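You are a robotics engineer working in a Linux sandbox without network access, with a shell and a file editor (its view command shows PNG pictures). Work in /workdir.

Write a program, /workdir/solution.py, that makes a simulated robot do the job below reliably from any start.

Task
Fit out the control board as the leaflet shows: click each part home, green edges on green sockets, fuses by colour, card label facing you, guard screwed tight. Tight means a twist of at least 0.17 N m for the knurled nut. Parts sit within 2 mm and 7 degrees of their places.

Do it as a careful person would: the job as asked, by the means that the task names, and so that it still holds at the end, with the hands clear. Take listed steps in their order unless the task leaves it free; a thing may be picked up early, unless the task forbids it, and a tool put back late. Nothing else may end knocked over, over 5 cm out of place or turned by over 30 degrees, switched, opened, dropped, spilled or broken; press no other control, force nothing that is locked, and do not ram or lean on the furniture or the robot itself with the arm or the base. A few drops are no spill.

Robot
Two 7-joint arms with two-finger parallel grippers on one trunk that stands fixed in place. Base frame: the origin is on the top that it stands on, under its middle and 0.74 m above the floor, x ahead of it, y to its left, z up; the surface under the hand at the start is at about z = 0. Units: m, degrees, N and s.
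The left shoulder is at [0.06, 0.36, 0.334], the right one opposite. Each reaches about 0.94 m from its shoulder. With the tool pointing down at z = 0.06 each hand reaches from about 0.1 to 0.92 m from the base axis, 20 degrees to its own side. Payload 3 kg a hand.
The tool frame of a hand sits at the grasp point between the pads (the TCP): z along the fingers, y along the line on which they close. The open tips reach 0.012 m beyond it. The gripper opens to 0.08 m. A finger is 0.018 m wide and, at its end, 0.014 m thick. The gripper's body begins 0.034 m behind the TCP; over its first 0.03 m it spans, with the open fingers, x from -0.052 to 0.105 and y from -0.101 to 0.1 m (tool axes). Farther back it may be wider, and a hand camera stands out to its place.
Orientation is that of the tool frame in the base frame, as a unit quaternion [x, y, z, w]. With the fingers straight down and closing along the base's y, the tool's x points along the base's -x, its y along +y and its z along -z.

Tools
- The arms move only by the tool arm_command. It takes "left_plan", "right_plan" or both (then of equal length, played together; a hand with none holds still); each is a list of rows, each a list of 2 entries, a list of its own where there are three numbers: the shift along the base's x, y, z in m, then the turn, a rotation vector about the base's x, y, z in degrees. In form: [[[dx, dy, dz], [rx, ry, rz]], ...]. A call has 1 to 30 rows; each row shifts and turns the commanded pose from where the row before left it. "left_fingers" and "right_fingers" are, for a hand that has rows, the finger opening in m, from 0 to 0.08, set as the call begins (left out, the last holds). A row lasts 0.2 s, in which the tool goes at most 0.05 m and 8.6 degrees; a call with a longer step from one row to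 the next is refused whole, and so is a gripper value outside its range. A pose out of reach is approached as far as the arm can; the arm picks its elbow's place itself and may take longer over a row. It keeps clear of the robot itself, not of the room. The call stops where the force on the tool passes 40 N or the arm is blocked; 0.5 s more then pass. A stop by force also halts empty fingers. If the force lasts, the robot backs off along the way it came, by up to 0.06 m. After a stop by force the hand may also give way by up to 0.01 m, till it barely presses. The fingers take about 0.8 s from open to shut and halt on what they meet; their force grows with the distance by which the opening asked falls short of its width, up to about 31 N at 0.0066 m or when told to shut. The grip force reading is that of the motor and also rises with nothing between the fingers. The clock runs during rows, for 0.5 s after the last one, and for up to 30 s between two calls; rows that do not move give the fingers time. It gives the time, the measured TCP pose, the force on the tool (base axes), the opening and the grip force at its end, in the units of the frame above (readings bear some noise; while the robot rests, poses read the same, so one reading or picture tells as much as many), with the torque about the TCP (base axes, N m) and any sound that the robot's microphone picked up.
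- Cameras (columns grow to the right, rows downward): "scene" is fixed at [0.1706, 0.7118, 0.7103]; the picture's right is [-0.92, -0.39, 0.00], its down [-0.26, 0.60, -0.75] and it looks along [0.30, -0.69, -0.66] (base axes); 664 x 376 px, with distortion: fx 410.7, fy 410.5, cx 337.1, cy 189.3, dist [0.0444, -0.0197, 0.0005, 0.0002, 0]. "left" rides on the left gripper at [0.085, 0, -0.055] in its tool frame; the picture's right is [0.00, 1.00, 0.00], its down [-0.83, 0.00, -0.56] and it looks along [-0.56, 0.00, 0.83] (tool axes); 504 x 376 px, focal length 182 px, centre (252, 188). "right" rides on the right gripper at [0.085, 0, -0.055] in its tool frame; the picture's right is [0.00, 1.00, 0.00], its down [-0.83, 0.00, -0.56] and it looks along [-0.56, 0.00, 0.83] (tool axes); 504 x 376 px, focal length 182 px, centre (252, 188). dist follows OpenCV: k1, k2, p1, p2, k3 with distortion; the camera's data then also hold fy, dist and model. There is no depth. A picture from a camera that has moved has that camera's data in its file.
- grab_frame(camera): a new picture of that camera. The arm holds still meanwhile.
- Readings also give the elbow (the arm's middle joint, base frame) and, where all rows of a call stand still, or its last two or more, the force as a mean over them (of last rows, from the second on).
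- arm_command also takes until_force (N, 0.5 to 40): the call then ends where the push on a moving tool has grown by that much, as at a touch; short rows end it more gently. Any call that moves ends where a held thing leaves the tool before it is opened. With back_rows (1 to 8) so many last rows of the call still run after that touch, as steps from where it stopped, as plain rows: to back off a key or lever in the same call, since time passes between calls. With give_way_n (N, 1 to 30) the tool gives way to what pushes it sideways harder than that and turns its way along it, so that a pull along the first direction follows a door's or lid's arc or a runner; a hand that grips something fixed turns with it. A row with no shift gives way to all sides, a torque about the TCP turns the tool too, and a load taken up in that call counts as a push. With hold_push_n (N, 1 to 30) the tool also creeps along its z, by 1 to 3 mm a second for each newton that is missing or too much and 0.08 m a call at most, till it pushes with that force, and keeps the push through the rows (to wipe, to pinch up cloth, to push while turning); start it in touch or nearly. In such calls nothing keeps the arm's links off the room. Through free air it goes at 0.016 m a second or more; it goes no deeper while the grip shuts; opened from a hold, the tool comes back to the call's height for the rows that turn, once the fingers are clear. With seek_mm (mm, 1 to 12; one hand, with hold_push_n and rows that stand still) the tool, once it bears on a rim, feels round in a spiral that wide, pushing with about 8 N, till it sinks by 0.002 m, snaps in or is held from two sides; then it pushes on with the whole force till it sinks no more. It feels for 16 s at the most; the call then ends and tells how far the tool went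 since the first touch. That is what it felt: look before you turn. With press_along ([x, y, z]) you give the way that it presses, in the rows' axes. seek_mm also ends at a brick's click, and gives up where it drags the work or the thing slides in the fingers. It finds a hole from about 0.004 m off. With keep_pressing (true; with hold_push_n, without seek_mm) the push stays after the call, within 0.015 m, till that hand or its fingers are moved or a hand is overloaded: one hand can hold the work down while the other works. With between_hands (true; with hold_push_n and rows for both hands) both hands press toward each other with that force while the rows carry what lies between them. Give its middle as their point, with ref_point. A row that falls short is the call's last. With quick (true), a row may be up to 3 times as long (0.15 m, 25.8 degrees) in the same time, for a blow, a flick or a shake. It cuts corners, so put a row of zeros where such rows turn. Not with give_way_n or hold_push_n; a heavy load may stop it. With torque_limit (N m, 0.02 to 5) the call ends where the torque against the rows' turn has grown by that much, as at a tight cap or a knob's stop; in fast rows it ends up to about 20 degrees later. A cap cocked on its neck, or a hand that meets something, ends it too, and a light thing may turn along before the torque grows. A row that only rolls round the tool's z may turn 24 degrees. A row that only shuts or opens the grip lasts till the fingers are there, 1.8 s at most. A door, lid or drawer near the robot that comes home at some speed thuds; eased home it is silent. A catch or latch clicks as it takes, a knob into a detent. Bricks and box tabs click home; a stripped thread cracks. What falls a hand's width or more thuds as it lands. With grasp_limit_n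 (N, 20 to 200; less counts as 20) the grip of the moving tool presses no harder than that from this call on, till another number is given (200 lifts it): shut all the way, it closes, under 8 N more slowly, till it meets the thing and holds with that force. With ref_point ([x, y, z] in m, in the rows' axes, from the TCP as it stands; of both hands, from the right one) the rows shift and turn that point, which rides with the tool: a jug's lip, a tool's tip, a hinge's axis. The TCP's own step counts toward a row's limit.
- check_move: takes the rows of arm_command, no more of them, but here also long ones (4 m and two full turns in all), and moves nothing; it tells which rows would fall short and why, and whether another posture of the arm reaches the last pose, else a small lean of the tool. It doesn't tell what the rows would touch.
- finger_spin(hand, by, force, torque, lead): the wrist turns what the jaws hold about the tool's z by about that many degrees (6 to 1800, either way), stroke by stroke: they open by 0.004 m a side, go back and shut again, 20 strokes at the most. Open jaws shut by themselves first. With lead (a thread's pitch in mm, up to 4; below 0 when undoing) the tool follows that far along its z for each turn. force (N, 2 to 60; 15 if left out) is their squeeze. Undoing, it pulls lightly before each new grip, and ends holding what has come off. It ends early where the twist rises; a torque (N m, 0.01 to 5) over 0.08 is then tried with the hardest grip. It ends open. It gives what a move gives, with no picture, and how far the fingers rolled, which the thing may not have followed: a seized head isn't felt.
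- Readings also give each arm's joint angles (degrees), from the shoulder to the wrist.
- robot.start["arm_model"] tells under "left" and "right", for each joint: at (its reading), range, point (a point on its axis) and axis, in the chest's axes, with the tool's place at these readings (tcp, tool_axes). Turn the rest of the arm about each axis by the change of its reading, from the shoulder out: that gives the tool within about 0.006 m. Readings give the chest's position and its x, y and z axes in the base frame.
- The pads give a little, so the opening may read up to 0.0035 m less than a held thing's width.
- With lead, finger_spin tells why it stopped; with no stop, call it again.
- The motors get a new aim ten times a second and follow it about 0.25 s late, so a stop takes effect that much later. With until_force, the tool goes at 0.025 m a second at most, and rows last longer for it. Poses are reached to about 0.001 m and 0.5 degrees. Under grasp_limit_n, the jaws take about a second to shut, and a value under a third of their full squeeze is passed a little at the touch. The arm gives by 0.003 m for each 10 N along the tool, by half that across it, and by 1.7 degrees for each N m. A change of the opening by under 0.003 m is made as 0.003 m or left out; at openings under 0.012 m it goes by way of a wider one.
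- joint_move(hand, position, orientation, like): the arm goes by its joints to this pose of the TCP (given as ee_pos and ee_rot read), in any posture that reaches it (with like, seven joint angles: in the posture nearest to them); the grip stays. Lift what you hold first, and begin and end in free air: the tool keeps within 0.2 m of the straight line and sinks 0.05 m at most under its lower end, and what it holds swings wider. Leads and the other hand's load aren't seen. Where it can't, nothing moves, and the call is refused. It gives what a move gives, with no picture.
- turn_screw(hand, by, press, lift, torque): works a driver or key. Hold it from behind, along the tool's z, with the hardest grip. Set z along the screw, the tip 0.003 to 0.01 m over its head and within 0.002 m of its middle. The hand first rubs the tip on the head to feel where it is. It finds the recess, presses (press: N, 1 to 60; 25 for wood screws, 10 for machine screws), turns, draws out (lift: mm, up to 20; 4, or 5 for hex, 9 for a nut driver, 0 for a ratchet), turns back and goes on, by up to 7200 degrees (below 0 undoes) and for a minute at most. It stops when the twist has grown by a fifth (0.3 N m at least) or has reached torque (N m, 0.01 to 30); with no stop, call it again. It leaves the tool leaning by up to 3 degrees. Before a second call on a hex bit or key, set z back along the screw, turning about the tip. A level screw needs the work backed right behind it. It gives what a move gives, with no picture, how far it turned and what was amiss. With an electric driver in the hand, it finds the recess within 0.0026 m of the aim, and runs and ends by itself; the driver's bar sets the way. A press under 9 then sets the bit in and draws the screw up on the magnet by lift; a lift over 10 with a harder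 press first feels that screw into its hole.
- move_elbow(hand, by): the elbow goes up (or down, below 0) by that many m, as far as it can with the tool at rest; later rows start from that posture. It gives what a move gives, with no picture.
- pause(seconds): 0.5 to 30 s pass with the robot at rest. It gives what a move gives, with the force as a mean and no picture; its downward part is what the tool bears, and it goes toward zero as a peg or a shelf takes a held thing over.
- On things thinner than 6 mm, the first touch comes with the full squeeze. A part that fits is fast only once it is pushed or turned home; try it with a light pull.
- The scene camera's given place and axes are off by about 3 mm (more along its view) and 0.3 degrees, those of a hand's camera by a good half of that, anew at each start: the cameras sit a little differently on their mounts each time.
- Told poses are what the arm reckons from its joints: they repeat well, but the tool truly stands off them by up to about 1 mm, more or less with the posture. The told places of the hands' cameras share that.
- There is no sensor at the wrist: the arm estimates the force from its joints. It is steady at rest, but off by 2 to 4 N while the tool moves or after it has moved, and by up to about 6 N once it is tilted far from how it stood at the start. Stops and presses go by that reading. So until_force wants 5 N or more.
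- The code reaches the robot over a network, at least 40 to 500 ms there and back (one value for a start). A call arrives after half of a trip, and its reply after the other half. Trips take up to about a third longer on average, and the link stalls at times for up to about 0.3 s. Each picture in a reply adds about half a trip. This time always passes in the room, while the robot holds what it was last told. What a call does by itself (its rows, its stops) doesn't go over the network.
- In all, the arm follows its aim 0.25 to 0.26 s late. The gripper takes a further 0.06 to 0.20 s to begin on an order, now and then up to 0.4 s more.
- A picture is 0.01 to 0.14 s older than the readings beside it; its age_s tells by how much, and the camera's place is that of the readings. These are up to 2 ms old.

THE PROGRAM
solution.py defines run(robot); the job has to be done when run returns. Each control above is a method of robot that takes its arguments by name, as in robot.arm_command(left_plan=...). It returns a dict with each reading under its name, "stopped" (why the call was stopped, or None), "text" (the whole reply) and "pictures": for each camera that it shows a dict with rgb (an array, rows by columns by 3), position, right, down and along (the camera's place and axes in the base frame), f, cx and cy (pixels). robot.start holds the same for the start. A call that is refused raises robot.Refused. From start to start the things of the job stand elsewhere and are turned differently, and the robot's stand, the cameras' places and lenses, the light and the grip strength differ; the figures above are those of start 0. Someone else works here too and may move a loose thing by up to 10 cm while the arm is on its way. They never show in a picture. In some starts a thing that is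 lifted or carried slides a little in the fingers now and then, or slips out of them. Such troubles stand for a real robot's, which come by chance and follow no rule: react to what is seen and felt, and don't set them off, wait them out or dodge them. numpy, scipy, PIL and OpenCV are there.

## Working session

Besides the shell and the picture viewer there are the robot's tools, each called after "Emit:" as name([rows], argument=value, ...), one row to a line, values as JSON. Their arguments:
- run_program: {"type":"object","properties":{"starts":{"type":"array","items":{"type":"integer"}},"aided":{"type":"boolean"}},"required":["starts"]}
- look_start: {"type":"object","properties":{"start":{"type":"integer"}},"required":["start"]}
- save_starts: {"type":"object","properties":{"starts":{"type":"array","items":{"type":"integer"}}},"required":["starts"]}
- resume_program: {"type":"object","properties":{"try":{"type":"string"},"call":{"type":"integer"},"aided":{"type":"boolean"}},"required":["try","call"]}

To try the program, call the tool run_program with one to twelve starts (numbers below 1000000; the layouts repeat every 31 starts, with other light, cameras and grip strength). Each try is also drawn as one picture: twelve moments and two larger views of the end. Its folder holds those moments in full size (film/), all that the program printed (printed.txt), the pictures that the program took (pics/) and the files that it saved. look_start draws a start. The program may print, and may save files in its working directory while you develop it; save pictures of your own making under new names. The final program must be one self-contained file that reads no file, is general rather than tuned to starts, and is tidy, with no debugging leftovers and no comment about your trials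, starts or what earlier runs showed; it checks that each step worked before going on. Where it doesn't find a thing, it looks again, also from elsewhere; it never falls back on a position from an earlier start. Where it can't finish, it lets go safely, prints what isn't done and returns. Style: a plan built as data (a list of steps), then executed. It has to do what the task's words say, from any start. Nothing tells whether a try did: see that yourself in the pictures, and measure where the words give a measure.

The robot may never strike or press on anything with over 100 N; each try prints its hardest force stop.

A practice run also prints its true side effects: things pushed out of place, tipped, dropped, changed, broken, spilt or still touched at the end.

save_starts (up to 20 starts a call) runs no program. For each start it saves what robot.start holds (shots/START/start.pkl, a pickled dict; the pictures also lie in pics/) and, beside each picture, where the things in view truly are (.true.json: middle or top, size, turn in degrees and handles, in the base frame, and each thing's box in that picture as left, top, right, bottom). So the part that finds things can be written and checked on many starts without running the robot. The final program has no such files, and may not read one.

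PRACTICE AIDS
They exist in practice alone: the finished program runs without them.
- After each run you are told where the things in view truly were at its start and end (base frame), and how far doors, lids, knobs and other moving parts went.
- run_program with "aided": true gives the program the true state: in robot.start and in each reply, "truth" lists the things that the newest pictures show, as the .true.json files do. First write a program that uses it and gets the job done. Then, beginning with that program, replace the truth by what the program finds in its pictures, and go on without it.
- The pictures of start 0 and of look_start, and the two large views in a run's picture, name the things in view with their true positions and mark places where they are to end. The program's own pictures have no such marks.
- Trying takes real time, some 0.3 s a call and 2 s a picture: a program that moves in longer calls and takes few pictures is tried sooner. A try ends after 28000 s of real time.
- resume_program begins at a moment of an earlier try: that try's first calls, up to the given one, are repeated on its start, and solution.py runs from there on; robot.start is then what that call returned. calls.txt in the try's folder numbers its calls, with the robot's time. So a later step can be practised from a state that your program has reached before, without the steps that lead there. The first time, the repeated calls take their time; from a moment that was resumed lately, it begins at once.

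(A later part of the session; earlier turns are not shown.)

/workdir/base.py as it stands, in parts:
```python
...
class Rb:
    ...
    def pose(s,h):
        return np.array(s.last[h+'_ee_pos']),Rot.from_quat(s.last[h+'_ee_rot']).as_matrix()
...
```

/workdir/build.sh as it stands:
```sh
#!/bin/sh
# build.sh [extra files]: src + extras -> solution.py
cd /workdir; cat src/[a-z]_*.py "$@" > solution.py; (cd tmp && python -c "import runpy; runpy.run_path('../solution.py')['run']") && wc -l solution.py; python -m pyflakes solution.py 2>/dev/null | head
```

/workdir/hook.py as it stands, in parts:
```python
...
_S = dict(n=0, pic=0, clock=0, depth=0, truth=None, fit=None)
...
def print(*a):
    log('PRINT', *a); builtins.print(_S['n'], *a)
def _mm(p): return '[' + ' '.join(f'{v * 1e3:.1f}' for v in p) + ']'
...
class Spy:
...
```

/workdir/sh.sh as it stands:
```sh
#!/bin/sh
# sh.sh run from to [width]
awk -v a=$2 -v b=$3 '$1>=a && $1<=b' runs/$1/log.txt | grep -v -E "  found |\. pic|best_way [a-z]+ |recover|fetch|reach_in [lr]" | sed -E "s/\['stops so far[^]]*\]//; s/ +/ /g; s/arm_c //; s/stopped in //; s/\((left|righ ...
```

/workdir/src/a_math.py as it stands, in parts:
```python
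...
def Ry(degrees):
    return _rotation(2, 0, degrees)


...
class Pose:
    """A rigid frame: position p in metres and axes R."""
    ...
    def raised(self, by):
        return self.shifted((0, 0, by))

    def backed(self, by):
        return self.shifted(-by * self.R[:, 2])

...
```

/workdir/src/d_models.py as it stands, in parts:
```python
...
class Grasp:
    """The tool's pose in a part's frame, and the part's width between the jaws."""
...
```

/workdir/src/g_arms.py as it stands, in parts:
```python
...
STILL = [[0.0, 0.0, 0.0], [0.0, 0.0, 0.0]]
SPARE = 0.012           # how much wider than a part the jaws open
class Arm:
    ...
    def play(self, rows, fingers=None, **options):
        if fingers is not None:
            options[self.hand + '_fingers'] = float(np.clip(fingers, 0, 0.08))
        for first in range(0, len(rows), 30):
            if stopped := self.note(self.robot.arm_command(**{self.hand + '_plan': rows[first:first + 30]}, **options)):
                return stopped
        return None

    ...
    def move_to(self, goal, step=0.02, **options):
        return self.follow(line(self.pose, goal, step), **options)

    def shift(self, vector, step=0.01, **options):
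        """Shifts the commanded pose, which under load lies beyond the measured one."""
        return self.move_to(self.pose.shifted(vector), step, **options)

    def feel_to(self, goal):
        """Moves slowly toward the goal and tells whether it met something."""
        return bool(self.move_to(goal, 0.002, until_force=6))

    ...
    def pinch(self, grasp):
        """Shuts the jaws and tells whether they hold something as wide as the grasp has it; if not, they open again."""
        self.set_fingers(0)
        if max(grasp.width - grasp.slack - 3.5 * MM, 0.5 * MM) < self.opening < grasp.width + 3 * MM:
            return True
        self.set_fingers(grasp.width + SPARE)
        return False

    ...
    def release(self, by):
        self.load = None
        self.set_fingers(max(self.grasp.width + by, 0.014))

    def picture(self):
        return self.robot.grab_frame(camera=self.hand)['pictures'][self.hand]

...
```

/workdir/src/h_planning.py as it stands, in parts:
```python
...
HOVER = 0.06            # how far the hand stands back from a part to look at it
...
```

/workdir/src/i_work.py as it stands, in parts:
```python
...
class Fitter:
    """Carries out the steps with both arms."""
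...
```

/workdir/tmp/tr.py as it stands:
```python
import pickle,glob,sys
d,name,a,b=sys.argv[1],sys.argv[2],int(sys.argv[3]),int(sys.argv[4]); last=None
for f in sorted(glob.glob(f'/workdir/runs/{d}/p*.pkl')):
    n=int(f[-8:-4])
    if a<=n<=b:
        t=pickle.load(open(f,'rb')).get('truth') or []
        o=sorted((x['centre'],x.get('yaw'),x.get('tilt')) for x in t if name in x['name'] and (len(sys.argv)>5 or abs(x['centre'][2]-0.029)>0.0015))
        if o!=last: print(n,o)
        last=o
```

View /workdir/tmp/v.png

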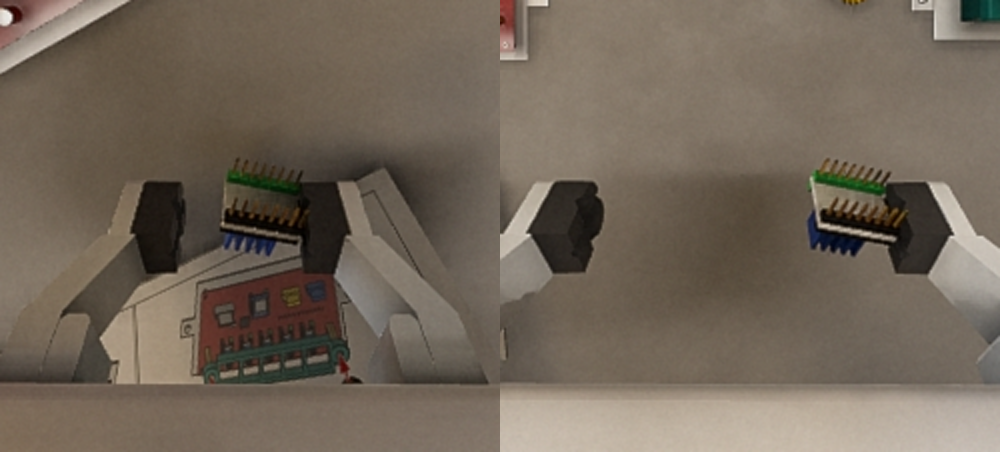

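```bash
cd /workdir && awk '$1>=122 && $1<=162' runs/035_start239/log.txt | grep -v -E "\. pic|recover" | sed -E 's/ +/ /g; s/stepper //g; s/ cpu.*//; s/ T [-0-9.]+//' | cut -c1-260
```

```text
 122 211.9 . l arm_c 3 -> [192.5 132.5 41.9]y168 l-3,-15 F [-0.8, 0.0, 0.0] op 0.0329 0.2 q -82 -14 139 160 -133 2 -1 
 122 211.9 reach_in left [198.4 131.0 17.7]y168 l-3,-15 driver[192.2 132.4 8.5]h168 up[ 0.97 0. -0.26] s0.91
 123 215.2 . l arm_c 13 force=6 -> [199.1 131.9 17.0]y168 l-3,-15 F [-1.2, 1.7, -0.9] op 0.0329 0.1 q -97 -19 155 156 -143 5 10 
 123 215.2 reach_in = True
 124 216.5 . l arm_c 1 fingers=0.0 -> [199.4 131.2 16.9]y168 l-3,-15 F [-1.7, 0.8, 0.1] op 0.02 34.7 q -97 -19 155 156 -143 5 10 
 124 216.5 take = True
 125 218.8 . l arm_c 8 -> [183.3 134.2 92.2]y168 l-3,-15 F [-1.2, 1.2, 0.5] op 0.02 35.2 q -30 -20 88 162 -131 -12 0 
 125 218.8 pass_on left Way(440 left driver[191.5 134.0 8.1]h168 up[ 0.97 0. -0.26] s0.72 w20.4 meet [440.0 258.7 111.3]y90 l-135,0 aside None)
 125 218.8 travel left [440.0 261.4 118.8]y-90 l-45,-0
 126 218.8 REFUSED joint_move it found no way there; nothing moved
 127 221.3 . l arm_c 7 -> [374.5 82.5 161.7]y-153 l-1,-29 F [0.1, 0.2, -1.0] op 0.02 35.0 q -55 -42 89 142 -116 -26 15 
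 128 221.3 REFUSED joint_move it found no way there; nothing moved
 129 224.7 . l arm_c 17 -> [492.2 194.5 209.4]y-119 l5,-20 F [-1.1, 1.2, 0.2] op 0.02 34.9 q -98 -24 116 120 -164 -33 72 
 130 227.6 . l joint 0 -> [183.0 134.5 92.0]y168 l-4,-15 F [-0.9, 0.2, -1.5] op 0.02 35.1 q -29 -20 86 163 -129 -12 -3 
 130 227.6 PRINT driver Z: the left hand does not get to [0.44 0.26 0.12]
 130 227.6 get_rid left
 130 227.6 put_down left [351.4 -12.3 10.5]y138 l-50,-56
 130 227.6 travel left [366.8 -26.1 91.6]y-42 l10,11
 131 227.6 REFUSED joint_move it found no way there; nothing moved
 132 232.2 . l arm_c 14 -> [337.7 -60.5 198.7]y-111 l-12,-28 F [-1.7, 0.7, 0.8] op 0.02 35.2 q -52 -45 96 124 -122 -33 80 
 133 232.2 REFUSED joint_move it found no way there; nothing moved
 134 235.9 . l arm_c 27 -> [433.6 -144.2 453.9]y-65 l-34,-49 F [-0.3, 0.9, -0.9] op 0.02 35.0 q -52 -45 76 105 -110 -33 118 
 135 238.1 . l joint 0 -> [358.6 -29.5 249.4]y-121 l-19,-33 F [-0.6, 0.3, -0.6] op 0.02 34.8 q -40 -30 82 133 -124 -21 61 
 136 240.6 . l joint 0 -> [183.1 134.8 91.5]y168 l-3,-15 F [0.0, 0.7, -0.5] op 0.02 35.1 q -28 -20 85 164 -125 -12 -7 
 136 240.6 put_down left [348.7 -17.6 10.5]y168 l-16,-73
 136 240.6 travel left [368.9 -21.9 91.6]y-12 l3,15
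 137 240.6 REFUSED joint_move it found no way there; nothing moved
 138 245.2 . l arm_c 14 -> [340.1 -50.4 194.6]y-97 l-11,-26 F [-1.7, 0.3, -0.6] op 0.02 34.9 q -54 -43 97 125 -122 -33 93 
 139 245.2 REFUSED joint_move it found no way there; nothing moved
 140 248.5 . l arm_c 26 -> [420.2 -145.6 444.9]y-52 l-38,-49 F [0.6, -0.3, -0.7] op 0.02 35.3 q -48 -46 74 113 -96 -32 118 
 141 251.0 . l joint 0 -> [347.2 -25.3 239.3]y-114 l-19,-32 F [-0.9, 1.0, -0.2] op 0.02 35.7 q -38 -34 79 139 -108 -24 54 
 142 251.0 REFUSED joint_move it found no way there; nothing moved
 143 254.7 . l arm_c 14 -> [184.1 133.7 92.1]y168 l-4,-14 F [-0.8, -0.6, -0.6] op 0.02 35.4 q -32 -18 91 161 -139 -11 9 
 143 254.7 put_down left [356.5 -9.0 10.5]y108 l-71,-23
 143 254.7 travel left [362.8 -28.7 91.6]y-72 l14,5
 144 254.7 REFUSED joint_move it found no way there; nothing moved
 145 259.2 . l arm_c 14 -> [321.4 -74.4 198.2]y-126 l-14,-30 F [-2.4, 1.4, 0.9] op 0.02 35.5 q -47 -47 94 127 -115 -31 62 
 146 259.2 REFUSED joint_move it found no way there; nothing moved
 147 263.1 . l arm_c 27 -> [427.2 -139.4 421.4]y-81 l-29,-45 F [-0.7, 1.1, 0.3] op 0.02 35.1 q -55 -38 86 100 -132 -32 119 
 148 265.3 . l joint 0 -> [346.1 -31.9 236.6]y-132 l-18,-30 F [-2.1, 0.1, 0.5] op 0.02 35.4 q -43 -28 88 130 -134 -22 63 
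 149 267.4 . l joint 0 -> [183.9 134.4 91.7]y168 l-4,-14 F [-0.6, -0.3, -0.2] op 0.02 35.1 q -32 -18 92 160 -142 -11 12 
 149 267.4 put_down left [349.0 -23.5 10.5]y-162 l23,-71
 149 267.4 travel left [368.7 -17.2 91.6]y18 l-5,14
 150 267.4 REFUSED joint_move it found no way there; nothing moved
 151 271.5 . l arm_c 12 -> [260.6 -40.9 173.1]y-120 l-20,-25 F [-1.7, 0.5, 0.7] op 0.02 34.8 q -34 -26 88 146 -100 -15 47 
 152 271.5 REFUSED joint_move it found no way there; nothing moved
 153 274.6 . l arm_c 14 -> [351.4 -79.7 234.8]y-64 l-19,-27 F [-1.4, -0.1, 0.1] op 0.02 34.7 q -52 -40 93 124 -114 -33 118 
 154 276.7 . l joint 0 -> [279.0 21.2 157.5]y-124 l-10,-21 F [-2.3, 0.8, 1.1] op 0.02 35.0 q -43 -28 94 141 -132 -21 69 
 155 278.9 . l joint 0 -> [183.6 134.5 91.4]y168 l-4,-14 F [-1.1, -0.1, 0.3] op 0.02 35.0 q -33 -17 93 160 -144 -11 15 
 156 285.6 . l arm_c 30 force=6 -> [183.5 134.0 31.6]y168 l-4,-14 F [-0.2, 0.7, -0.3] op 0.02 35.5 q -85 -16 146 159 -142 3 12 
 157 288.2 . l arm_c 16 force=6 -> [183.6 133.6 16.8]y168 l-4,-14 F [-1.9, 1.0, 5.1] op 0.02 35.1 q -92 -19 154 157 -145 5 17 stopped in row 10 (left hand): the force on the tool changed by as much as was asked 
 158 289.3 . l arm_c 1 fingers=0.0324 -> [183.6 133.6 16.8]y168 l-4,-14 F [-2.7, 0.8, 0.5] op 0.0322 0.0 q -92 -19 154 157 -145 5 17 
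 159 290.8 . l arm_c 4 -> [182.7 134.2 76.5]y168 l-4,-14 F [-0.8, 1.6, 0.6] op 0.0322 0.1 q -41 -16 99 162 -133 -7 1 
 159 290.8 PRINT the left hand has set its load down where it was
 159 290.8 travel left [240.0 710.0 330.0]y60 l0,-0
 160 293.2 . l joint 0 -> [511.4 428.8 261.1]y-58 l42,-27 F [-1.7, 3.1, -0.6] op 0.0322 0.0 q -48 -22 45 154 -68 27 0 
 161 295.6 . l joint 0 -> [239.5 709.8 330.2]y60 l0,-0 F [-0.8, -0.7, -0.3] op 0.0322 0.0 q -53 -28 -9 146 -5 61 1 
 161 295.6 survey .
 161 295.6 travel left [439.4 420.0 286.7]y0 l0,34 0.0800
 162 297.3 . l arm_c 1 fingers=0.08 -> [239.8 709.7 330.0]y60 l0,-0 F [-0.7, -0.7, -0.3] op 0.0799 0.2 q -53 -27 -9 146 -5 61 1 
```

```bash
cd /workdir && grep -h -E "N\b" runs/035_*/log.txt | grep -v -E "n=[0-9]" | head -0; for r in 221 227 228 230 239 244; do grep -n -E "passed|blocked|overload|force on the tool (was|passed|reached|rose)" runs/035_start$r/log.txt | sed -E "s/^/$r /; s/ +/ /g" | cut -c1-330; done
```

```text
221 483: 266 546.6 . l arm_c 4 force=6 -> [94.4 59.4 15.1]y-101 l-19,4 F [0.5, -0.6, -0.8] T -0.04 op 0.0329 0.0 q 1 39 51 158 -141 21 83 stopped in row 3 (left hand): the force on the tool passed its limit at 40 N (the readings are from after the stop) 
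221 816: 461 872.9 . r arm_c 2 -> [184.9 164.4 41.2]y90 l0,-0 F [0.7, 0.0, -2.3] T -0.08 op 0.004 36.9 q 65 30 10 128 -13 23 -4 stopped in row 2 (right hand): the force on the tool passed its limit at 67 N (the readings are from after the stop) ['heard: snap']
221 906: 513 969.1 . r arm_c 2 -> [185.0 129.0 41.5]y90 l1,-0 F [0.4, -1.5, -0.6] T 0.03 op 0.004 37.0 q 63 26 11 135 -15 19 -3 stopped in row 2 (right hand): the force on the tool passed its limit at 60 N (the readings are from after the stop) ['heard: snap']
227 536: 292 586.4 . r arm_c 1 fingers=0.0 -> [402.2 141.5 16.2]y150 l0,0 F [-0.2, 0.2, 4.5] T -0.02 op 0.02 28.1 q 48 40 7 112 -9 28 -89 stopped in row 1 (right hand): the force on the tool passed its limit at 40 N (the readings are from after the stop) 
227 1239: 713 1373.1 . r arm_c 8 force=6 -> [343.2 176.4 78.0]y-120 l-1,1 F [-0.4, 1.7, 3.0] T -0.06 op 0.0242 28.6 q 51 33 11 114 -10 36 -172 stopped in row 4 (right hand): the force on the tool passed its limit at 40 N (the readings are from after the stop) 
228 873: 481 881.0 . r arm_c 2 -> [234.7 77.7 41.7]y90 l3,-0 F [-0.4, -0.4, -1.5] T 0.03 op 0.0038 44.9 q 54 23 11 143 -14 12 -12 stopped in row 2 (right hand): the force on the tool passed its limit at 66 N (the readings are from after the stop) ['heard: snap']
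230 934: 514 879.0 . l arm_c 8 force=6 -> [341.9 103.8 76.0]y45 l1,-1 F [-0.3, -2.1, 0.8] T 0.01 op 0.0242 39.1 q 36 7 5 159 -9 14 94 stopped in row 5 (left hand): the force on the tool passed its limit at 40 N (the readings are from after the stop) 
239 569: 315 633.6 . l arm_c 1 fingers=0.0 -> [187.0 320.7 19.9]y11 l-10,54 F [0.1, -1.0, -2.2] T -0.03 op 0.0207 34.9 q 25 22 -16 162 25 54 -9 stopped in row 1 (left hand): the force on the tool passed its limit at 40 N (the readings are from after the stop) 
239 855: 477 910.4 . r arm_c 2 -> [284.7 261.8 41.4]y90 l2,0 F [-2.1, 0.1, 0.9] T 0.05 op 0.0041 35.5 q 62 43 8 102 -8 33 -15 stopped in row 2 (right hand): the force on the tool passed its limit at 40 N (the readings are from after the stop) ['heard: snap']
244 1180: 645 1282.9 . l arm_c 8 force=6 -> [341.1 -94.7 78.7]y0 l-0,-0 F [1.2, -3.3, -0.1] T -0.06 op 0.0241 30.2 q 51 23 7 130 -7 26 63 stopped in row 4 (left hand): the force on the tool passed its limit at 45 N (the readings are from after the stop) 
```

```bash
cd /workdir && ./sh.sh 035_start231 250 258 170; ./py tmp/tr.py 035_start231 stepper 250 360; grep -E "best_way =|found stepper" runs/035_start231/log.txt | awk '$1>=240 && $1<380' | grep -v "28.7\]" | sed -E 's/ +/ /g' | cut -c1-200; echo; ./sh.sh 035_start244 120 127 170; for r in 221:20:70:stepper 227:20:70:stepper 239:318:360:stepper 226:615:660:nut; do IFS=: read s a b n <<<"$r"; echo $s; ./py tmp/tr.py 035_start$s $n $a $b | cut -c1-260; done
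```

```text
250 . l joint 0 -> [173.8 487.8 52.7]y57 l-46,30 F [1.8, 1.3, 1.1] op 0.0422 0.1 
251 look_again left driver[140.8 438.8 8.2]h102 up[ 0.97 0. -0.26] s0.81
252 look_again = driver[140.8 438.9 8.3]h103 up[ 0.97 0. -0.26] s0.81
252 TRUTH driver [0.141, 0.439, 0.008] 102.0 105 err [-0.2 -0.1 0.3]
253 . l 3 -> [156.9 463.7 33.0]y58 l-47,29 F [2.6, 0.2, 1.7] op 0.0422 0.1 
254 . l 12 force=6 -> [148.4 447.4 21.1]y58 l-47,29 F [0.6, 2.1, 1.4] op 0.0422 0.1 
255 . l 4 force=6 -> [146.9 446.3 16.3]y58 l-46,29 F [0.5, 2.3, 1.7] op 0.0422 0.0 row 4 : TOUCH
255 reach_in = True
256 . l 1 fingers=0.0 -> [147.0 446.2 16.4]y58 l-47,29 F [0.7, 1.8, 2.1] op 0.0 23.4 
257 . l 1 fingers=0.0417 -> [147.0 446.2 16.4]y58 l-47,29 F [0.9, 1.7, 2.2] op 0.0421 0.0 
258 . l 4 -> [173.3 488.5 52.6]y58 l-47,29 F [0.7, 0.1, 0.2] op 0.0421 0.1 
258 PRINT driver X: the left hand did not get hold of the driver
258 travel left [240.0 710.0 330.0]y60 l0,-0
252 [([0.141, 0.439, 0.008], 102.0, 105)]
263 [([0.134, 0.427, 0.008], 29.0, 105)]
327 []
329 [([0.134, 0.427, 0.008], 29.0, 105)]
 244 446.0 best_way = Way(1269 left stepper driver[140.8 438.8 8.2]h102 up[ 0.97 0. -0.26] s0.81 w29.7 meet None aside [192.3 48.5 10.5]y132 l-56,-50) cpu 13.9
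 300 545.2 found stepper driver[343.5 84.0 29.4]h-90 up[0. 0. 1.] s1.00
 300 545.2 found stepper driver[343.4 112.0 29.4]h-90 up[0. 0. 1.] s1.00
 300 545.2 found stepper driver[343.3 140.0 29.4]h-90 up[0. 0. 1.] s1.00
 300 545.2 found stepper driver[343.2 168.0 29.4]h-90 up[0. 0. 1.] s1.00
 300 545.2 found stepper driver[133.9 427.0 8.1]h29 up[ 0.97 0. -0.26] s0.78
 300 545.2 best_way = Way(1394 left stepper driver[133.9 427.0 8.1]h29 up[ 0.97 0. -0.26] s0.78 w22.9 meet None aside [200.2 51.5 10.5]y89 l-75,2) cpu 13.0
 305 585.4 best_way = Way(2213 left stepper driver[133.9 427.0 8.1]h29 up[ 0.97 0. -0.26] s0.78 w20.6 meet None aside [200.2 51.5 10.5]y89 l-75,2) cpu 11.5
 350 668.5 found stepper driver[343.5 84.0 29.4]h-90 up[0. 0. 1.] s1.00
 350 668.5 found stepper driver[343.4 112.0 29.4]h-90 up[0. 0. 1.] s1.00
 350 668.5 found stepper driver[343.3 140.0 29.4]h-90 up[0. 0. 1.] s1.00
 350 668.5 found stepper driver[343.2 168.0 29.4]h-90 up[0. 0. 1.] s1.00
 350 668.5 found stepper driver[133.8 427.1 7.9]h29 up[ 0.97 0. -0.26] s0.78
 350 668.5 best_way = Way(1394 left stepper driver[133.8 427.1 7.9]h29 up[ 0.97 0. -0.26] s0.78 w22.9 meet None aside [200.2 51.5 10.5]y89 l-75,2) cpu 12.9
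 355 707.4 best_way = Way(1848 left stepper driver[133.8 427.1 7.9]h29 up[ 0.97 0. -0.26] s0.78 w26.8 meet None aside [206.0 49.9 10.5]y59 l-64,39) cpu 11.1
 372 745.1 best_way = Way(82 left stepper driver[200.0 40.0 7.4]h-121 up[ 0.97 0. -0.26] s1.00 w20.4 meet [440.0 -221.3 111.3]y90 l-135,0 aside None) cpu 0.0
 376 748.6 best_way = Way(74 left stepper driver[201.8 46.1 7.7]h-91 up[ 0.97 0. -0.26] s0.87 w20.4 meet [440.0 -221.3 111.3]y90 l-135,0 aside None) cpu 0.0

120 . l joint 0 -> [204.7 20.3 74.7]y-117 l13,-7 F [-0.7, 0.2, -0.9] op 0.0322 0.1 
121 look_again left driver[208.7 28.0 7.6]h-117 up[ 0.97 0. -0.26] s0.77
122 look_again = driver[209.4 27.7 7.6]h-117 up[ 0.97 0. -0.26] s0.78
122 TRUTH driver [0.209, 0.028, 0.008] -117.0 105 err [0.4 -0.3 -0.4]
123 . l 3 -> [209.3 27.4 40.9]y-117 l14,-7 F [-1.0, 1.1, 0.2] op 0.0322 0.1 
124 . l 13 force=6 -> [212.4 33.7 16.9]y-117 l13,-6 F [-0.8, -0.2, -0.9] op 0.0322 0.0 
124 reach_in = True
125 . l 1 fingers=0.0 -> [212.5 33.8 15.9]y-117 l13,-6 F [-0.8, -0.4, -0.6] op 0.0 22.3 
126 . l 1 fingers=0.0324 -> [212.5 33.8 15.9]y-117 l13,-6 F [-0.8, -0.4, -0.6] op 0.0318 0.0 
127 . l 4 -> [204.6 19.4 75.3]y-117 l13,-6 F [-0.9, 0.0, -0.9] op 0.0318 0.1 
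127 PRINT driver Z: the left hand did not get hold of the driver
127 travel left [240.0 710.0 330.0]y60 l0,-0
221
20 [([0.091, 0.207, 0.008], -164.0, 105), ([0.096, 0.058, 0.008], 65.0, 105), ([0.173, 0.237, 0.008], 149.0, 105), ([0.205, 0.29, 0.008], -175.0, 105), ([0.36, 0.291, 0.008], -37.0, 105)]
27 [([0.091, 0.207, 0.008], -164.0, 105), ([0.096, 0.058, 0.008], 65.0, 105), ([0.173, 0.237, 0.008], 149.0, 105), ([0.205, 0.29, 0.008], -175.0, 105), ([0.35, 0.381, 0.008], -35.0, 105)]
227
20 [([0.249, 0.241, 0.008], 42.0, 105), ([0.321, 0.331, 0.008], 98.0, 105), ([0.393, 0.254, 0.008], -99.0, 105), ([0.397, 0.143, 0.008], -75.0, 105), ([0.448, 0.158, 0.008], 148.0, 105)]
28 [([0.249, 0.241, 0.008], 42.0, 105), ([0.321, 0.331, 0.008], 98.0, 105), ([0.393, 0.254, 0.008], -99.0, 105), ([0.397, 0.143, 0.008], -75.0, 105), ([0.462, 0.24, 0.008], 155.0, 105)]
239
327 [([0.182, 0.321, 0.008], 34.0, 105)]
226
626 [([0.343, 0.005, 0.063], -81.0, 0), ([0.464, -0.096, 0.007], 139.0, 0)]
```

```bash
cd /workdir && for f in runs/03[0145]_*/log.txt; do n=$(grep -c REFUSED $f); [ $n -gt 0 ] && { echo "$f $n"; grep -B3 -A1 -m2 REFUSED $f | grep -E " q |REFUSED" | sed -E 's/ +/ /g; s/F \[.*op/op/' | cut -c1-140; }; done | head -80
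```

```text
runs/030_start125/log.txt 2
 123 248.8 . r arm_c 8 -> [233.9 224.5 84.6]y35 l-17,25 op 0.0201 35.4 q 58 44 14 90 8 72 31 
 124 248.8 REFUSED joint_move it found no way there; nothing moved
 125 251.0 . r arm_c 2 -> [233.7 224.3 124.5]y35 l-17,25 op 0.0201 35.7 q 53 42 20 90 4 75 34 
 421 812.9 . r arm_c 1 fingers=0.044 -> [286.5 179.2 90.3]y90 l1,0 op 0.0442 0.0 q 57 28 10 120 -8 32 -18 
 422 815.6 . r joint 0 -> [245.8 262.4 91.8]y9 l-5,30 op 0.0442 0.0 q 54 46 16 88 16 64 50 
 423 815.6 REFUSED joint_move it found no way there; nothing moved
 424 817.7 . r arm_c 2 -> [194.7 261.6 66.1]y9 l-5,30 op 0.0442 0.0 q 47 49 29 94 5 57 57 
runs/030_start127/log.txt 2
 72 139.0 . r joint 0 -> [574.1 -445.3 328.5]y19 l-4,2 op 0.032 0.2 q -10 -4 2 123 -5 62 -25 
 73 141.9 . r joint 0 -> [513.3 91.1 272.4]y99 l-3,-0 op 0.032 0.1 q 39 20 8 100 -6 62 -50 
 74 141.9 REFUSED joint_move it found no way there; nothing moved
 75 146.0 . r arm_c 12 -> [320.0 300.6 74.4]y126 l-12,-9 op 0.032 0.0 q 50 58 32 74 -43 70 -35 
 287 525.6 . r arm_c 1 fingers=0.0326 -> [186.7 244.6 67.2]y-6 l3,30 op 0.0323 0.1 q 52 41 22 105 20 46 60 
 288 525.6 REFUSED joint_move it found no way there; nothing moved
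 289 527.4 . r arm_c 2 -> [185.7 251.6 66.7]y10 l-5,29 op 0.0323 0.0 q 43 48 33 98 2 55 59 
runs/030_start130/log.txt 2
 248 407.7 . l joint 0 -> [390.8 249.0 77.9]y-2 l-16,26 op 0.0123 29.6 q -41 16 49 150 10 44 -2 
 249 410.6 . l joint 0 -> [464.1 218.4 129.9]y-90 l0,-0 op 0.0123 29.0 q -67 27 80 148 -48 37 -37 
 250 410.6 REFUSED joint_move it found no way there; nothing moved
 251 412.6 . l arm_c 4 -> [342.7 218.1 70.2]y-90 l0,0 op 0.0123 29.3 q -47 8 62 168 -39 11 -36 
 258 421.2 . l joint 0 -> [393.4 218.9 83.2]y-70 l1,0 op 0.0123 28.7 q -41 9 57 161 -29 16 -26 
 259 421.2 REFUSED joint_move it found no way there; nothing moved
 260 422.7 . l arm_c 4 -> [344.0 218.9 69.6]y-90 l1,0 op 0.0123 29.1 q -42 7 59 168 -36 12 -38 
runs/030_start134/log.txt 2
 223 486.4 . r arm_c 1 fingers=0.0324 -> [239.8 -709.9 330.4]y-60 l0,-0 op 0.0328 0.1 q -52 -27 -10 146 -5 61 2 
 224 489.2 . r joint 0 -> [607.9 -336.5 265.7]y-9 l-3,7 op 0.0328 0.1 q 2 8 1 118 -4 62 14 
 225 491.8 . r joint 0 -> [305.2 247.8 100.8]y42 l-10,11 op 0.0328 0.1 q 56 43 12 88 -2 63 26 
 226 491.8 REFUSED joint_move it found no way there; nothing moved
 227 493.9 . r arm_c 2 -> [256.2 247.7 75.4]y42 l-10,11 op 0.0328 0.0 q 49 45 26 94 -13 58 36 
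 276 579.6 . r joint 0 -> [584.1 -398.9 371.7]y9 l-4,5 op 0.0329 0.0 q -8 -2 5 114 -4 73 -11 
 277 582.7 . r joint 0 -> [435.8 156.7 356.0]y79 l-8,7 op 0.0329 0.1 q 44 23 12 82 -3 85 -23 
 278 582.7 REFUSED joint_move it found no way there; nothing moved
 279 588.5 . r arm_c 10 -> [322.4 337.8 82.3]y97 l-15,-2 op 0.0329 0.0 q 50 79 58 43 -61 92 -11 
runs/030_start139/log.txt 1
 123 243.9 . l joint 0 -> [307.5 390.9 294.3]y25 l-12,5 op 0.0329 0.1 q -15 -51 -0 166 11 73 7 
 124 246.8 . l joint 0 -> [352.5 125.7 226.1]y61 l-55,1 op 0.0329 0.1 q 55 -26 -31 166 77 37 19 
 125 246.8 REFUSED joint_move it found no way there; nothing moved
 126 250.4 . l arm_c 14 -> [212.2 175.0 76.1]y113 l-14,-6 op 0.0329 0.1 q 72 -0 -11 167 146 2 29 
runs/030_start142/log.txt 1
 801 1399.2 . l arm_c 1 fingers=0.0366 -> [342.4 -10.4 107.6]y-91 l1,-0 op 0.0363 0.1 q 44 11 8 144 -5 26 -35 
 802 1401.2 . l joint 0 -> [352.2 -178.6 106.1]y-153 l1,0 op 0.0363 0.1 q 48 30 14 112 -12 39 -84 
 803 1403.2 . l joint 0 -> [334.1 -309.6 95.6]y149 l0,-0 op 0.0363 0.1 q 55 49 16 82 -16 51 -135 
 804 1403.2 REFUSED joint_move it found no way there; nothing moved
 805 1406.3 . l arm_c 12 -> [317.9 -385.0 73.5]y97 l0,0 op 0.0363 0.1 q 59 69 24 50 -24 65 -184 
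runs/030_start146/log.txt 9
 123 210.8 . l arm_c 8 -> [180.8 135.0 92.0]y167 l-3,-15 op 0.0198 39.4 q -30 -19 90 161 -139 -11 9 
 124 210.8 REFUSED joint_move it found no way there; nothing moved
 125 213.1 . l arm_c 7 -> [364.7 72.3 159.7]y-153 l-2,-30 op 0.0198 39.3 q -52 -38 91 142 -120 -22 21 
 126 213.1 REFUSED joint_move it found no way there; nothing moved
 127 216.3 . l arm_c 16 -> [488.7 181.2 207.1]y-120 l6,-21 op 0.0198 39.0 q -96 -25 116 120 -164 -33 73 
runs/031_start156/log.txt 2
 116 208.4 . r arm_c 1 fingers=0.0349 -> [341.9 111.8 91.1]y90 l0,-0 op 0.0352 0.1 q 50 24 9 127 -7 29 -26 
 117 210.8 . r joint 0 -> [317.1 169.9 89.7]y152 l-6,8 op 0.0352 0.0 q 52 32 12 112 -3 46 -87 
 118 213.1 . r joint 0 -> [275.1 219.0 96.7]y-145 l-11,16 op 0.0352 0.0 q 54 40 14 96 2 62 -149 
 119 213.1 REFUSED joint_move it found no way there; nothing moved
 120 214.6 . r arm_c 2 -> [225.9 220.1 71.3]y-145 l-11,16 op 0.0352 0.1 q 52 41 22 100 -3 57 -142 
 426 718.3 . r arm_c 1 fingers=0.044 -> [285.1 177.6 91.0]y90 l2,-0 op 0.0442 0.0 q 58 27 8 121 -7 30 -18 
 427 720.7 . r joint 0 -> [245.3 260.7 93.2]y9 l-5,30 op 0.0442 0.1 q 55 45 15 89 16 64 49 
 428 720.7 REFUSED joint_move it found no way there; nothing moved
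 429 722.5 . r arm_c 2 -> [193.8 260.4 67.4]y9 l-5,30 op 0.0442 0.0 q 46 49 31 95 4 56 58 
runs/031_start159/log.txt 1
 456 801.2 . r arm_c 1 fingers=0.0377 -> [239.7 -710.1 329.8]y-60 l0,0 op 0.0377 0.0 q -52 -27 -10 146 -5 61 1 
 457 803.5 . r joint 0 -> [434.9 -331.1 287.6]y18 l14,-8 op 0.0377 0.3 q -29 -35 28 157 39 54 -45 
 458 805.3 . r joint 0 -> [274.1 -91.6 175.3]y83 l20,-2 op 0.0377 0.0 q -4 -44 66 168 83 46 -92 
 459 805.3 REFUSED joint_move it found no way there; nothing moved
 460 807.6 . r arm_c 8 -> [75.4 -92.4 74.9]y83 l20,-3 op 0.0377 0.1 q 20 -33 102 172 129 23 -85 
runs/031_start162/log.txt 3
 163 299.6 . r arm_c 1 fingers=0.0349 -> [240.0 -710.2 330.0]y-60 l0,-0 op 0.0346 0.0 q -52 -27 -10 146 -5 61 1 
 164 302.9 . r joint 0 -> [495.4 -176.4 479.5]y68 l5,-17 op 0.0346 0.1 q 17 -27 5 129 1 60 -46 
 165 305.0 . r joint 0 -> [498.9 122.9 344.1]y149 l1,2 op 0.0346 0.0 q 40 18 9 92 -0 70 -101 
 166 305.0 REFUSED joint_move it found no way there; nothing moved
 167 308.1 . r arm_c 12 -> [285.3 317.2 72.2]y-132 l-15,13 op 0.0346 0.2 q 57 65 24 55 -14 81 -152 
 286 511.7 . l joint 0 -> [386.1 -100.5 182.6]y-54 l-21,13 op 0.0122 24.1 q -4 22 55 129 11 31 -15 
 287 514.2 . l joint 0 -> [374.4 96.8 146.5]y-103 l14,-17 op 0.0122 25.2 q -51 16 94 151 -60 45 -11 
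 288 514.2 REFUSED joint_move it found no way there; nothing moved
 289 517.3 . l arm_c 6 -> [293.2 140.3 69.6]y-90 l0,-0 op 0.0122 25.0 q -54 39 77 162 -80 39 7 
runs/031_start163/log.txt 2
 114 193.1 . r arm_c 1 fingers=0.0324 -> [342.0 62.1 91.0]y90 l0,-0 op 0.0321 0.0 q 46 19 9 136 -6 25 -29 
 115 194.9 . r joint 0 -> [331.9 182.4 100.5]y53 l-2,6 op 0.0321 0.0 q 53 31 10 111 -1 43 10 
```

```bash
cd /workdir && sed -n 250,257p runs/035_start247/calls.txt | cut -c1-150; cat > tmp/x_stuck.py <<'E'

def run(robot):
    robot = Spy(robot); f = Fitter(robot); a = f.arms['left']
    def where(tag):
        a.picture(); t = [x for x in _S['truth'] if 'stepper' in x['name'] and x['centre'][0] > 0.39]
        builtins.print(tag, _mm(a.pose.p), round(a.opening, 4), [(x['centre'], x['yaw'], x['tilt']) for x in t])
    a.grasp = Grasp(Pose(), 0.0229, 0, 0.01)
    where('start')
    low = a.pose.backed(-HOVER)
    for i in range(3):
        a.move_to(low.backed(0.025), 0.015); 
        builtins.print('pinch', a.pinch(a.grasp)); where('pinched')
        if a.opening > 0.03: break
        a.move_to(low.raised(0.01), 0.015); a.feel_to(low.raised(-0.004)); a.release(SPARE)
        a.move_to(low.backed(0.03), 0.015); where('released')
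E
./build.sh hook.py tmp/x_stuck.py
```

```text
250 521.8 s check_move
251 523.6 s arm_command
252 526.1 s arm_command
253 527.3 s arm_command
254 528.9 s arm_command
255 530.4 s arm_command
256 531.7 s joint_move
257 532.0 s check_move
2216 solution.py
```

Emit:
resume_program(try="035_start247", call=254, aided=true)

```text
start 247: the program ran to its end; ended at 552 s after 21 calls; force stops 0; side effects: none; picture: runs/036_start247/film.png
truly, at the start (base frame, m): driver guard middle [0.329, -0.224, 0.005], turned -105.0 degrees; stepper driver middle [0.434, 0.219, 0.008], turned -58.0 degrees; stepper driver middle [0.283, 0.367, 0.008], turned -64.0 degrees; stepper driver middle [0.148, 0.141, 0.008], turned 175.0 degrees; stepper driver middle [0.379, 0.301, 0.008], turned 174.0 degrees; stepper driver middle [0.224, 0.239, 0.008], turned -112.0 degrees; fuse middle [0.104, -0.112, 0.005], turned -148.0 degrees; fuse middle [0.215, 0.042, 0.002], turned -18.0 degrees; wireless module middle [0.108, 0.237, 0.007], turned 116.0 degrees; knurled nut middle [0.258, -0.077, 0.007], turned 67.0 degrees; knurled nut middle [0.235, -0.281, 0.007], turned 150.0 degrees; leaflet middle [0.609, -0.042, 0.133], turned -86.0 degrees
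truly, at the end (base frame, m): driver guard middle [0.329, -0.224, 0.005], turned -105.0 degrees; stepper driver middle [0.44, 0.126, 0.008], turned -30.0 degrees; stepper driver middle [0.343, 0.09, 0.029], turned -90.0 degrees; stepper driver middle [0.081, 0.199, 0.008], turned -158.0 degrees; stepper driver middle [0.343, 0.034, 0.029], turned -90.0 degrees; stepper driver middle [0.343, 0.062, 0.029], turned -90.0 degrees; fuse middle [0.104, -0.112, 0.005], turned -148.0 degrees; fuse middle [0.215, 0.042, 0.002], turned -18.0 degrees; wireless module middle [0.108, 0.237, 0.007], turned 116.0 degrees; knurled nut middle [0.258, -0.077, 0.007], turned 67.0 degrees; knurled nut middle [0.235, -0.281, 0.007], turned 150.0 degrees; leaflet middle [0.609, -0.042, 0.133], turned -86.0 degrees; ring gear middle [0.185, -0.8, 0.008], turned -90.0 degrees; cross brace middle [0.35, -0.755, 0.005], turned -82.0 degrees; sun gear middle [0.35, -0.865, 0.034], turned -80.0 degrees; slot rack middle [0.127, -0.108, 0.009], turned -60.0 degrees
start [456.5 116.7 72.3] 0.0353 [([0.455, 0.123, 0.066], -17.0, 103)]
pinch True
pinched [447.1 118.9 37.9] 0.0204 [([0.445, 0.118, 0.032], -17.0, 103)]
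released [448.2 119.2 43.7] 0.0355 [([0.448, 0.125, 0.037], -21.0, 103)]
pinch True
pinched [447.9 118.1 37.9] 0.0206 [([0.445, 0.117, 0.032], -20.0, 103)]
released [448.8 118.4 43.4] 0.0344 [([0.44, 0.126, 0.008], -30.0, 105)]
pinch False
pinched [448.1 118.2 38.4] 0.0351 [([0.44, 0.126, 0.008], -30.0, 105)]
```

```bash
cd /workdir && cat > tmp/x_stuck.py <<'E'

def run(robot):
    robot = Spy(robot); f = Fitter(robot); a = f.arms['left']
    def where(tag):
        a.picture(); t = [x for x in _S['truth'] if 'stepper' in x['name'] and x['centre'][0] > 0.39]
        builtins.print(tag, _mm(a.pose.p), round(a.opening, 4), [(x['centre'], x['yaw'], x['tilt']) for x in t])
    a.grasp = Grasp(Pose(), 0.0229, 0, 0.01)
    low = a.pose.backed(-HOVER)
    a.move_to(low.raised(0.01), 0.015); a.feel_to(low.raised(-0.004)); where('down')
    a.shift(a.pose.R[:, 1] * 0.004); a.move_to(low.raised(0.01), 0.015); where('wiped')
    a.play([[[0, 0, 0.012], [0, 0, 0]], [[0, 0, -0.012], [0, 0, 0]]] * 3 + [STILL], quick=True); where('shaken')
    a.play([[[0, 0, 0], [0, 0, 24]], [[0, 0, 0], [0, 0, -24]]] * 3 + [STILL], quick=True); where('twirled')
    for i in range(3):
        robot.pause(seconds=10); where('paused')
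E
./build.sh hook.py tmp/x_stuck.py
```

```text
2215 solution.py
```

Emit:
resume_program(try="035_start247", call=254, aided=true)

```text
start 247: the program ran to its end; ended at 575 s after 16 calls; force stops 0; side effects: cb driver0 is still touched; picture: runs/037_start247/film.png
truly, at the start (base frame, m): driver guard middle [0.329, -0.224, 0.005], turned -105.0 degrees; stepper driver middle [0.434, 0.219, 0.008], turned -58.0 degrees; stepper driver middle [0.283, 0.367, 0.008], turned -64.0 degrees; stepper driver middle [0.148, 0.141, 0.008], turned 175.0 degrees; stepper driver middle [0.379, 0.301, 0.008], turned 174.0 degrees; stepper driver middle [0.224, 0.239, 0.008], turned -112.0 degrees; fuse middle [0.104, -0.112, 0.005], turned -148.0 degrees; fuse middle [0.215, 0.042, 0.002], turned -18.0 degrees; wireless module middle [0.108, 0.237, 0.007], turned 116.0 degrees; knurled nut middle [0.258, -0.077, 0.007], turned 67.0 degrees; knurled nut middle [0.235, -0.281, 0.007], turned 150.0 degrees; leaflet middle [0.609, -0.042, 0.133], turned -86.0 degrees
truly, at the end (base frame, m): driver guard middle [0.329, -0.224, 0.005], turned -105.0 degrees; stepper driver middle [0.44, 0.126, 0.018], turned -18.0 degrees; stepper driver middle [0.343, 0.09, 0.029], turned -90.0 degrees; stepper driver middle [0.081, 0.199, 0.008], turned -158.0 degrees; stepper driver middle [0.343, 0.034, 0.029], turned -90.0 degrees; stepper driver middle [0.343, 0.062, 0.029], turned -90.0 degrees; fuse middle [0.104, -0.112, 0.005], turned -148.0 degrees; fuse middle [0.215, 0.042, 0.002], turned -18.0 degrees; wireless module middle [0.108, 0.237, 0.007], turned 116.0 degrees; knurled nut middle [0.258, -0.077, 0.007], turned 67.0 degrees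; knurled nut middle [0.235, -0.281, 0.007], turned 150.0 degrees; leaflet middle [0.609, -0.042, 0.133], turned -86.0 degrees; ring gear middle [0.185, -0.8, 0.008], turned -90.0 degrees; cross brace middle [0.35, -0.755, 0.005], turned -82.0 degrees; sun gear middle [0.35, -0.865, 0.034], turned -80.0 degrees; slot rack middle [0.127, -0.108, 0.009], turned -60.0 degrees
down [441.4 119.8 14.5] 0.0353 [([0.441, 0.126, 0.008], -17.0, 103)]
wiped [441.2 120.0 24.6] 0.0353 [([0.441, 0.126, 0.018], -17.0, 103)]
shaken [441.3 120.2 24.2] 0.0353 [([0.44, 0.127, 0.018], -17.0, 103)]
twirled [441.3 119.8 24.5] 0.0353 [([0.44, 0.126, 0.018], -17.0, 103)]
paused [441.3 119.8 24.5] 0.0353 [([0.44, 0.126, 0.018], -17.0, 103)]
paused [441.3 119.8 24.5] 0.0353 [([0.44, 0.126, 0.018], -17.0, 103)]
paused [441.3 119.8 24.5] 0.0353 [([0.44, 0.126, 0.018], -18.0, 103)]
```

```bash
cd /workdir && cat > tmp/x_stuck.py <<'E'

def run(robot):
    robot = Spy(robot); f = Fitter(robot); a = f.arms['left']
    def where(tag):
        a.picture(); t = [x for x in _S['truth'] if 'stepper' in x['name'] and x['centre'][0] > 0.39]
        builtins.print(tag, _mm(a.pose.p), round(a.opening, 4), [(x['centre'], x['yaw'], x['tilt']) for x in t])
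    a.grasp = Grasp(Pose(), 0.0229, 0, 0.01)
    low = a.pose.backed(-HOVER)
    for tilt in (10, -10, 20, -20):
        t = low @ Pose(R=Ry(tilt))
        a.move_to(t.raised(0.01), 0.015); a.feel_to(t.raised(-0.004)); where(f'down {tilt}')
        a.move_to(t.raised(0.01), 0.015); where('up')
E
./build.sh hook.py tmp/x_stuck.py
```

```text
2213 solution.py
```

Emit:
resume_program(try="035_start247", call=254, aided=true)

```text
start 247: the program ran to its end; ended at 553 s after 20 calls; force stops 0; side effects: none; picture: runs/038_start247/film.png
truly, at the start (base frame, m): driver guard middle [0.329, -0.224, 0.005], turned -105.0 degrees; stepper driver middle [0.434, 0.219, 0.008], turned -58.0 degrees; stepper driver middle [0.283, 0.367, 0.008], turned -64.0 degrees; stepper driver middle [0.148, 0.141, 0.008], turned 175.0 degrees; stepper driver middle [0.379, 0.301, 0.008], turned 174.0 degrees; stepper driver middle [0.224, 0.239, 0.008], turned -112.0 degrees; fuse middle [0.104, -0.112, 0.005], turned -148.0 degrees; fuse middle [0.215, 0.042, 0.002], turned -18.0 degrees; wireless module middle [0.108, 0.237, 0.007], turned 116.0 degrees; knurled nut middle [0.258, -0.077, 0.007], turned 67.0 degrees; knurled nut middle [0.235, -0.281, 0.007], turned 150.0 degrees; leaflet middle [0.609, -0.042, 0.133], turned -86.0 degrees
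truly, at the end (base frame, m): driver guard middle [0.329, -0.224, 0.005], turned -105.0 degrees; stepper driver middle [0.444, 0.125, 0.008], turned -25.0 degrees; stepper driver middle [0.343, 0.09, 0.029], turned -90.0 degrees; stepper driver middle [0.081, 0.199, 0.008], turned -158.0 degrees; stepper driver middle [0.343, 0.034, 0.029], turned -90.0 degrees; stepper driver middle [0.343, 0.062, 0.029], turned -90.0 degrees; fuse middle [0.104, -0.112, 0.005], turned -148.0 degrees; fuse middle [0.215, 0.042, 0.002], turned -18.0 degrees; wireless module middle [0.108, 0.237, 0.007], turned 116.0 degrees; knurled nut middle [0.258, -0.077, 0.007], turned 67.0 degrees; knurled nut middle [0.235, -0.281, 0.007], turned 150.0 degrees; leaflet middle [0.61, -0.043, 0.133], turned -87.0 degrees; ring gear middle [0.185, -0.8, 0.008], turned -90.0 degrees; cross brace middle [0.35, -0.755, 0.005], turned -82.0 degrees; sun gear middle [0.35, -0.865, 0.034], turned -80.0 degrees; slot rack middle [0.127, -0.108, 0.009], turned -60.0 degrees
down 10 [441.5 120.3 15.4] 0.0353 [([0.44, 0.127, 0.009], -16.0, 113)]
up [441.0 120.3 24.1] 0.0353 [([0.439, 0.127, 0.018], -16.0, 113)]
down -10 [441.3 120.8 13.4] 0.0353 [([0.443, 0.125, 0.008], -27.0, 105)]
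up [440.1 120.1 24.7] 0.0353 [([0.443, 0.125, 0.008], -27.0, 105)]
down 20 [441.7 119.6 15.6] 0.0353 [([0.444, 0.125, 0.008], -26.0, 105)]
up [440.5 121.0 24.7] 0.0353 [([0.444, 0.125, 0.008], -26.0, 105)]
down -20 [441.0 119.9 13.6] 0.0353 [([0.444, 0.125, 0.008], -25.0, 105)]
up [440.7 120.7 23.9] 0.0353 [([0.444, 0.125, 0.008], -25.0, 105)]
```

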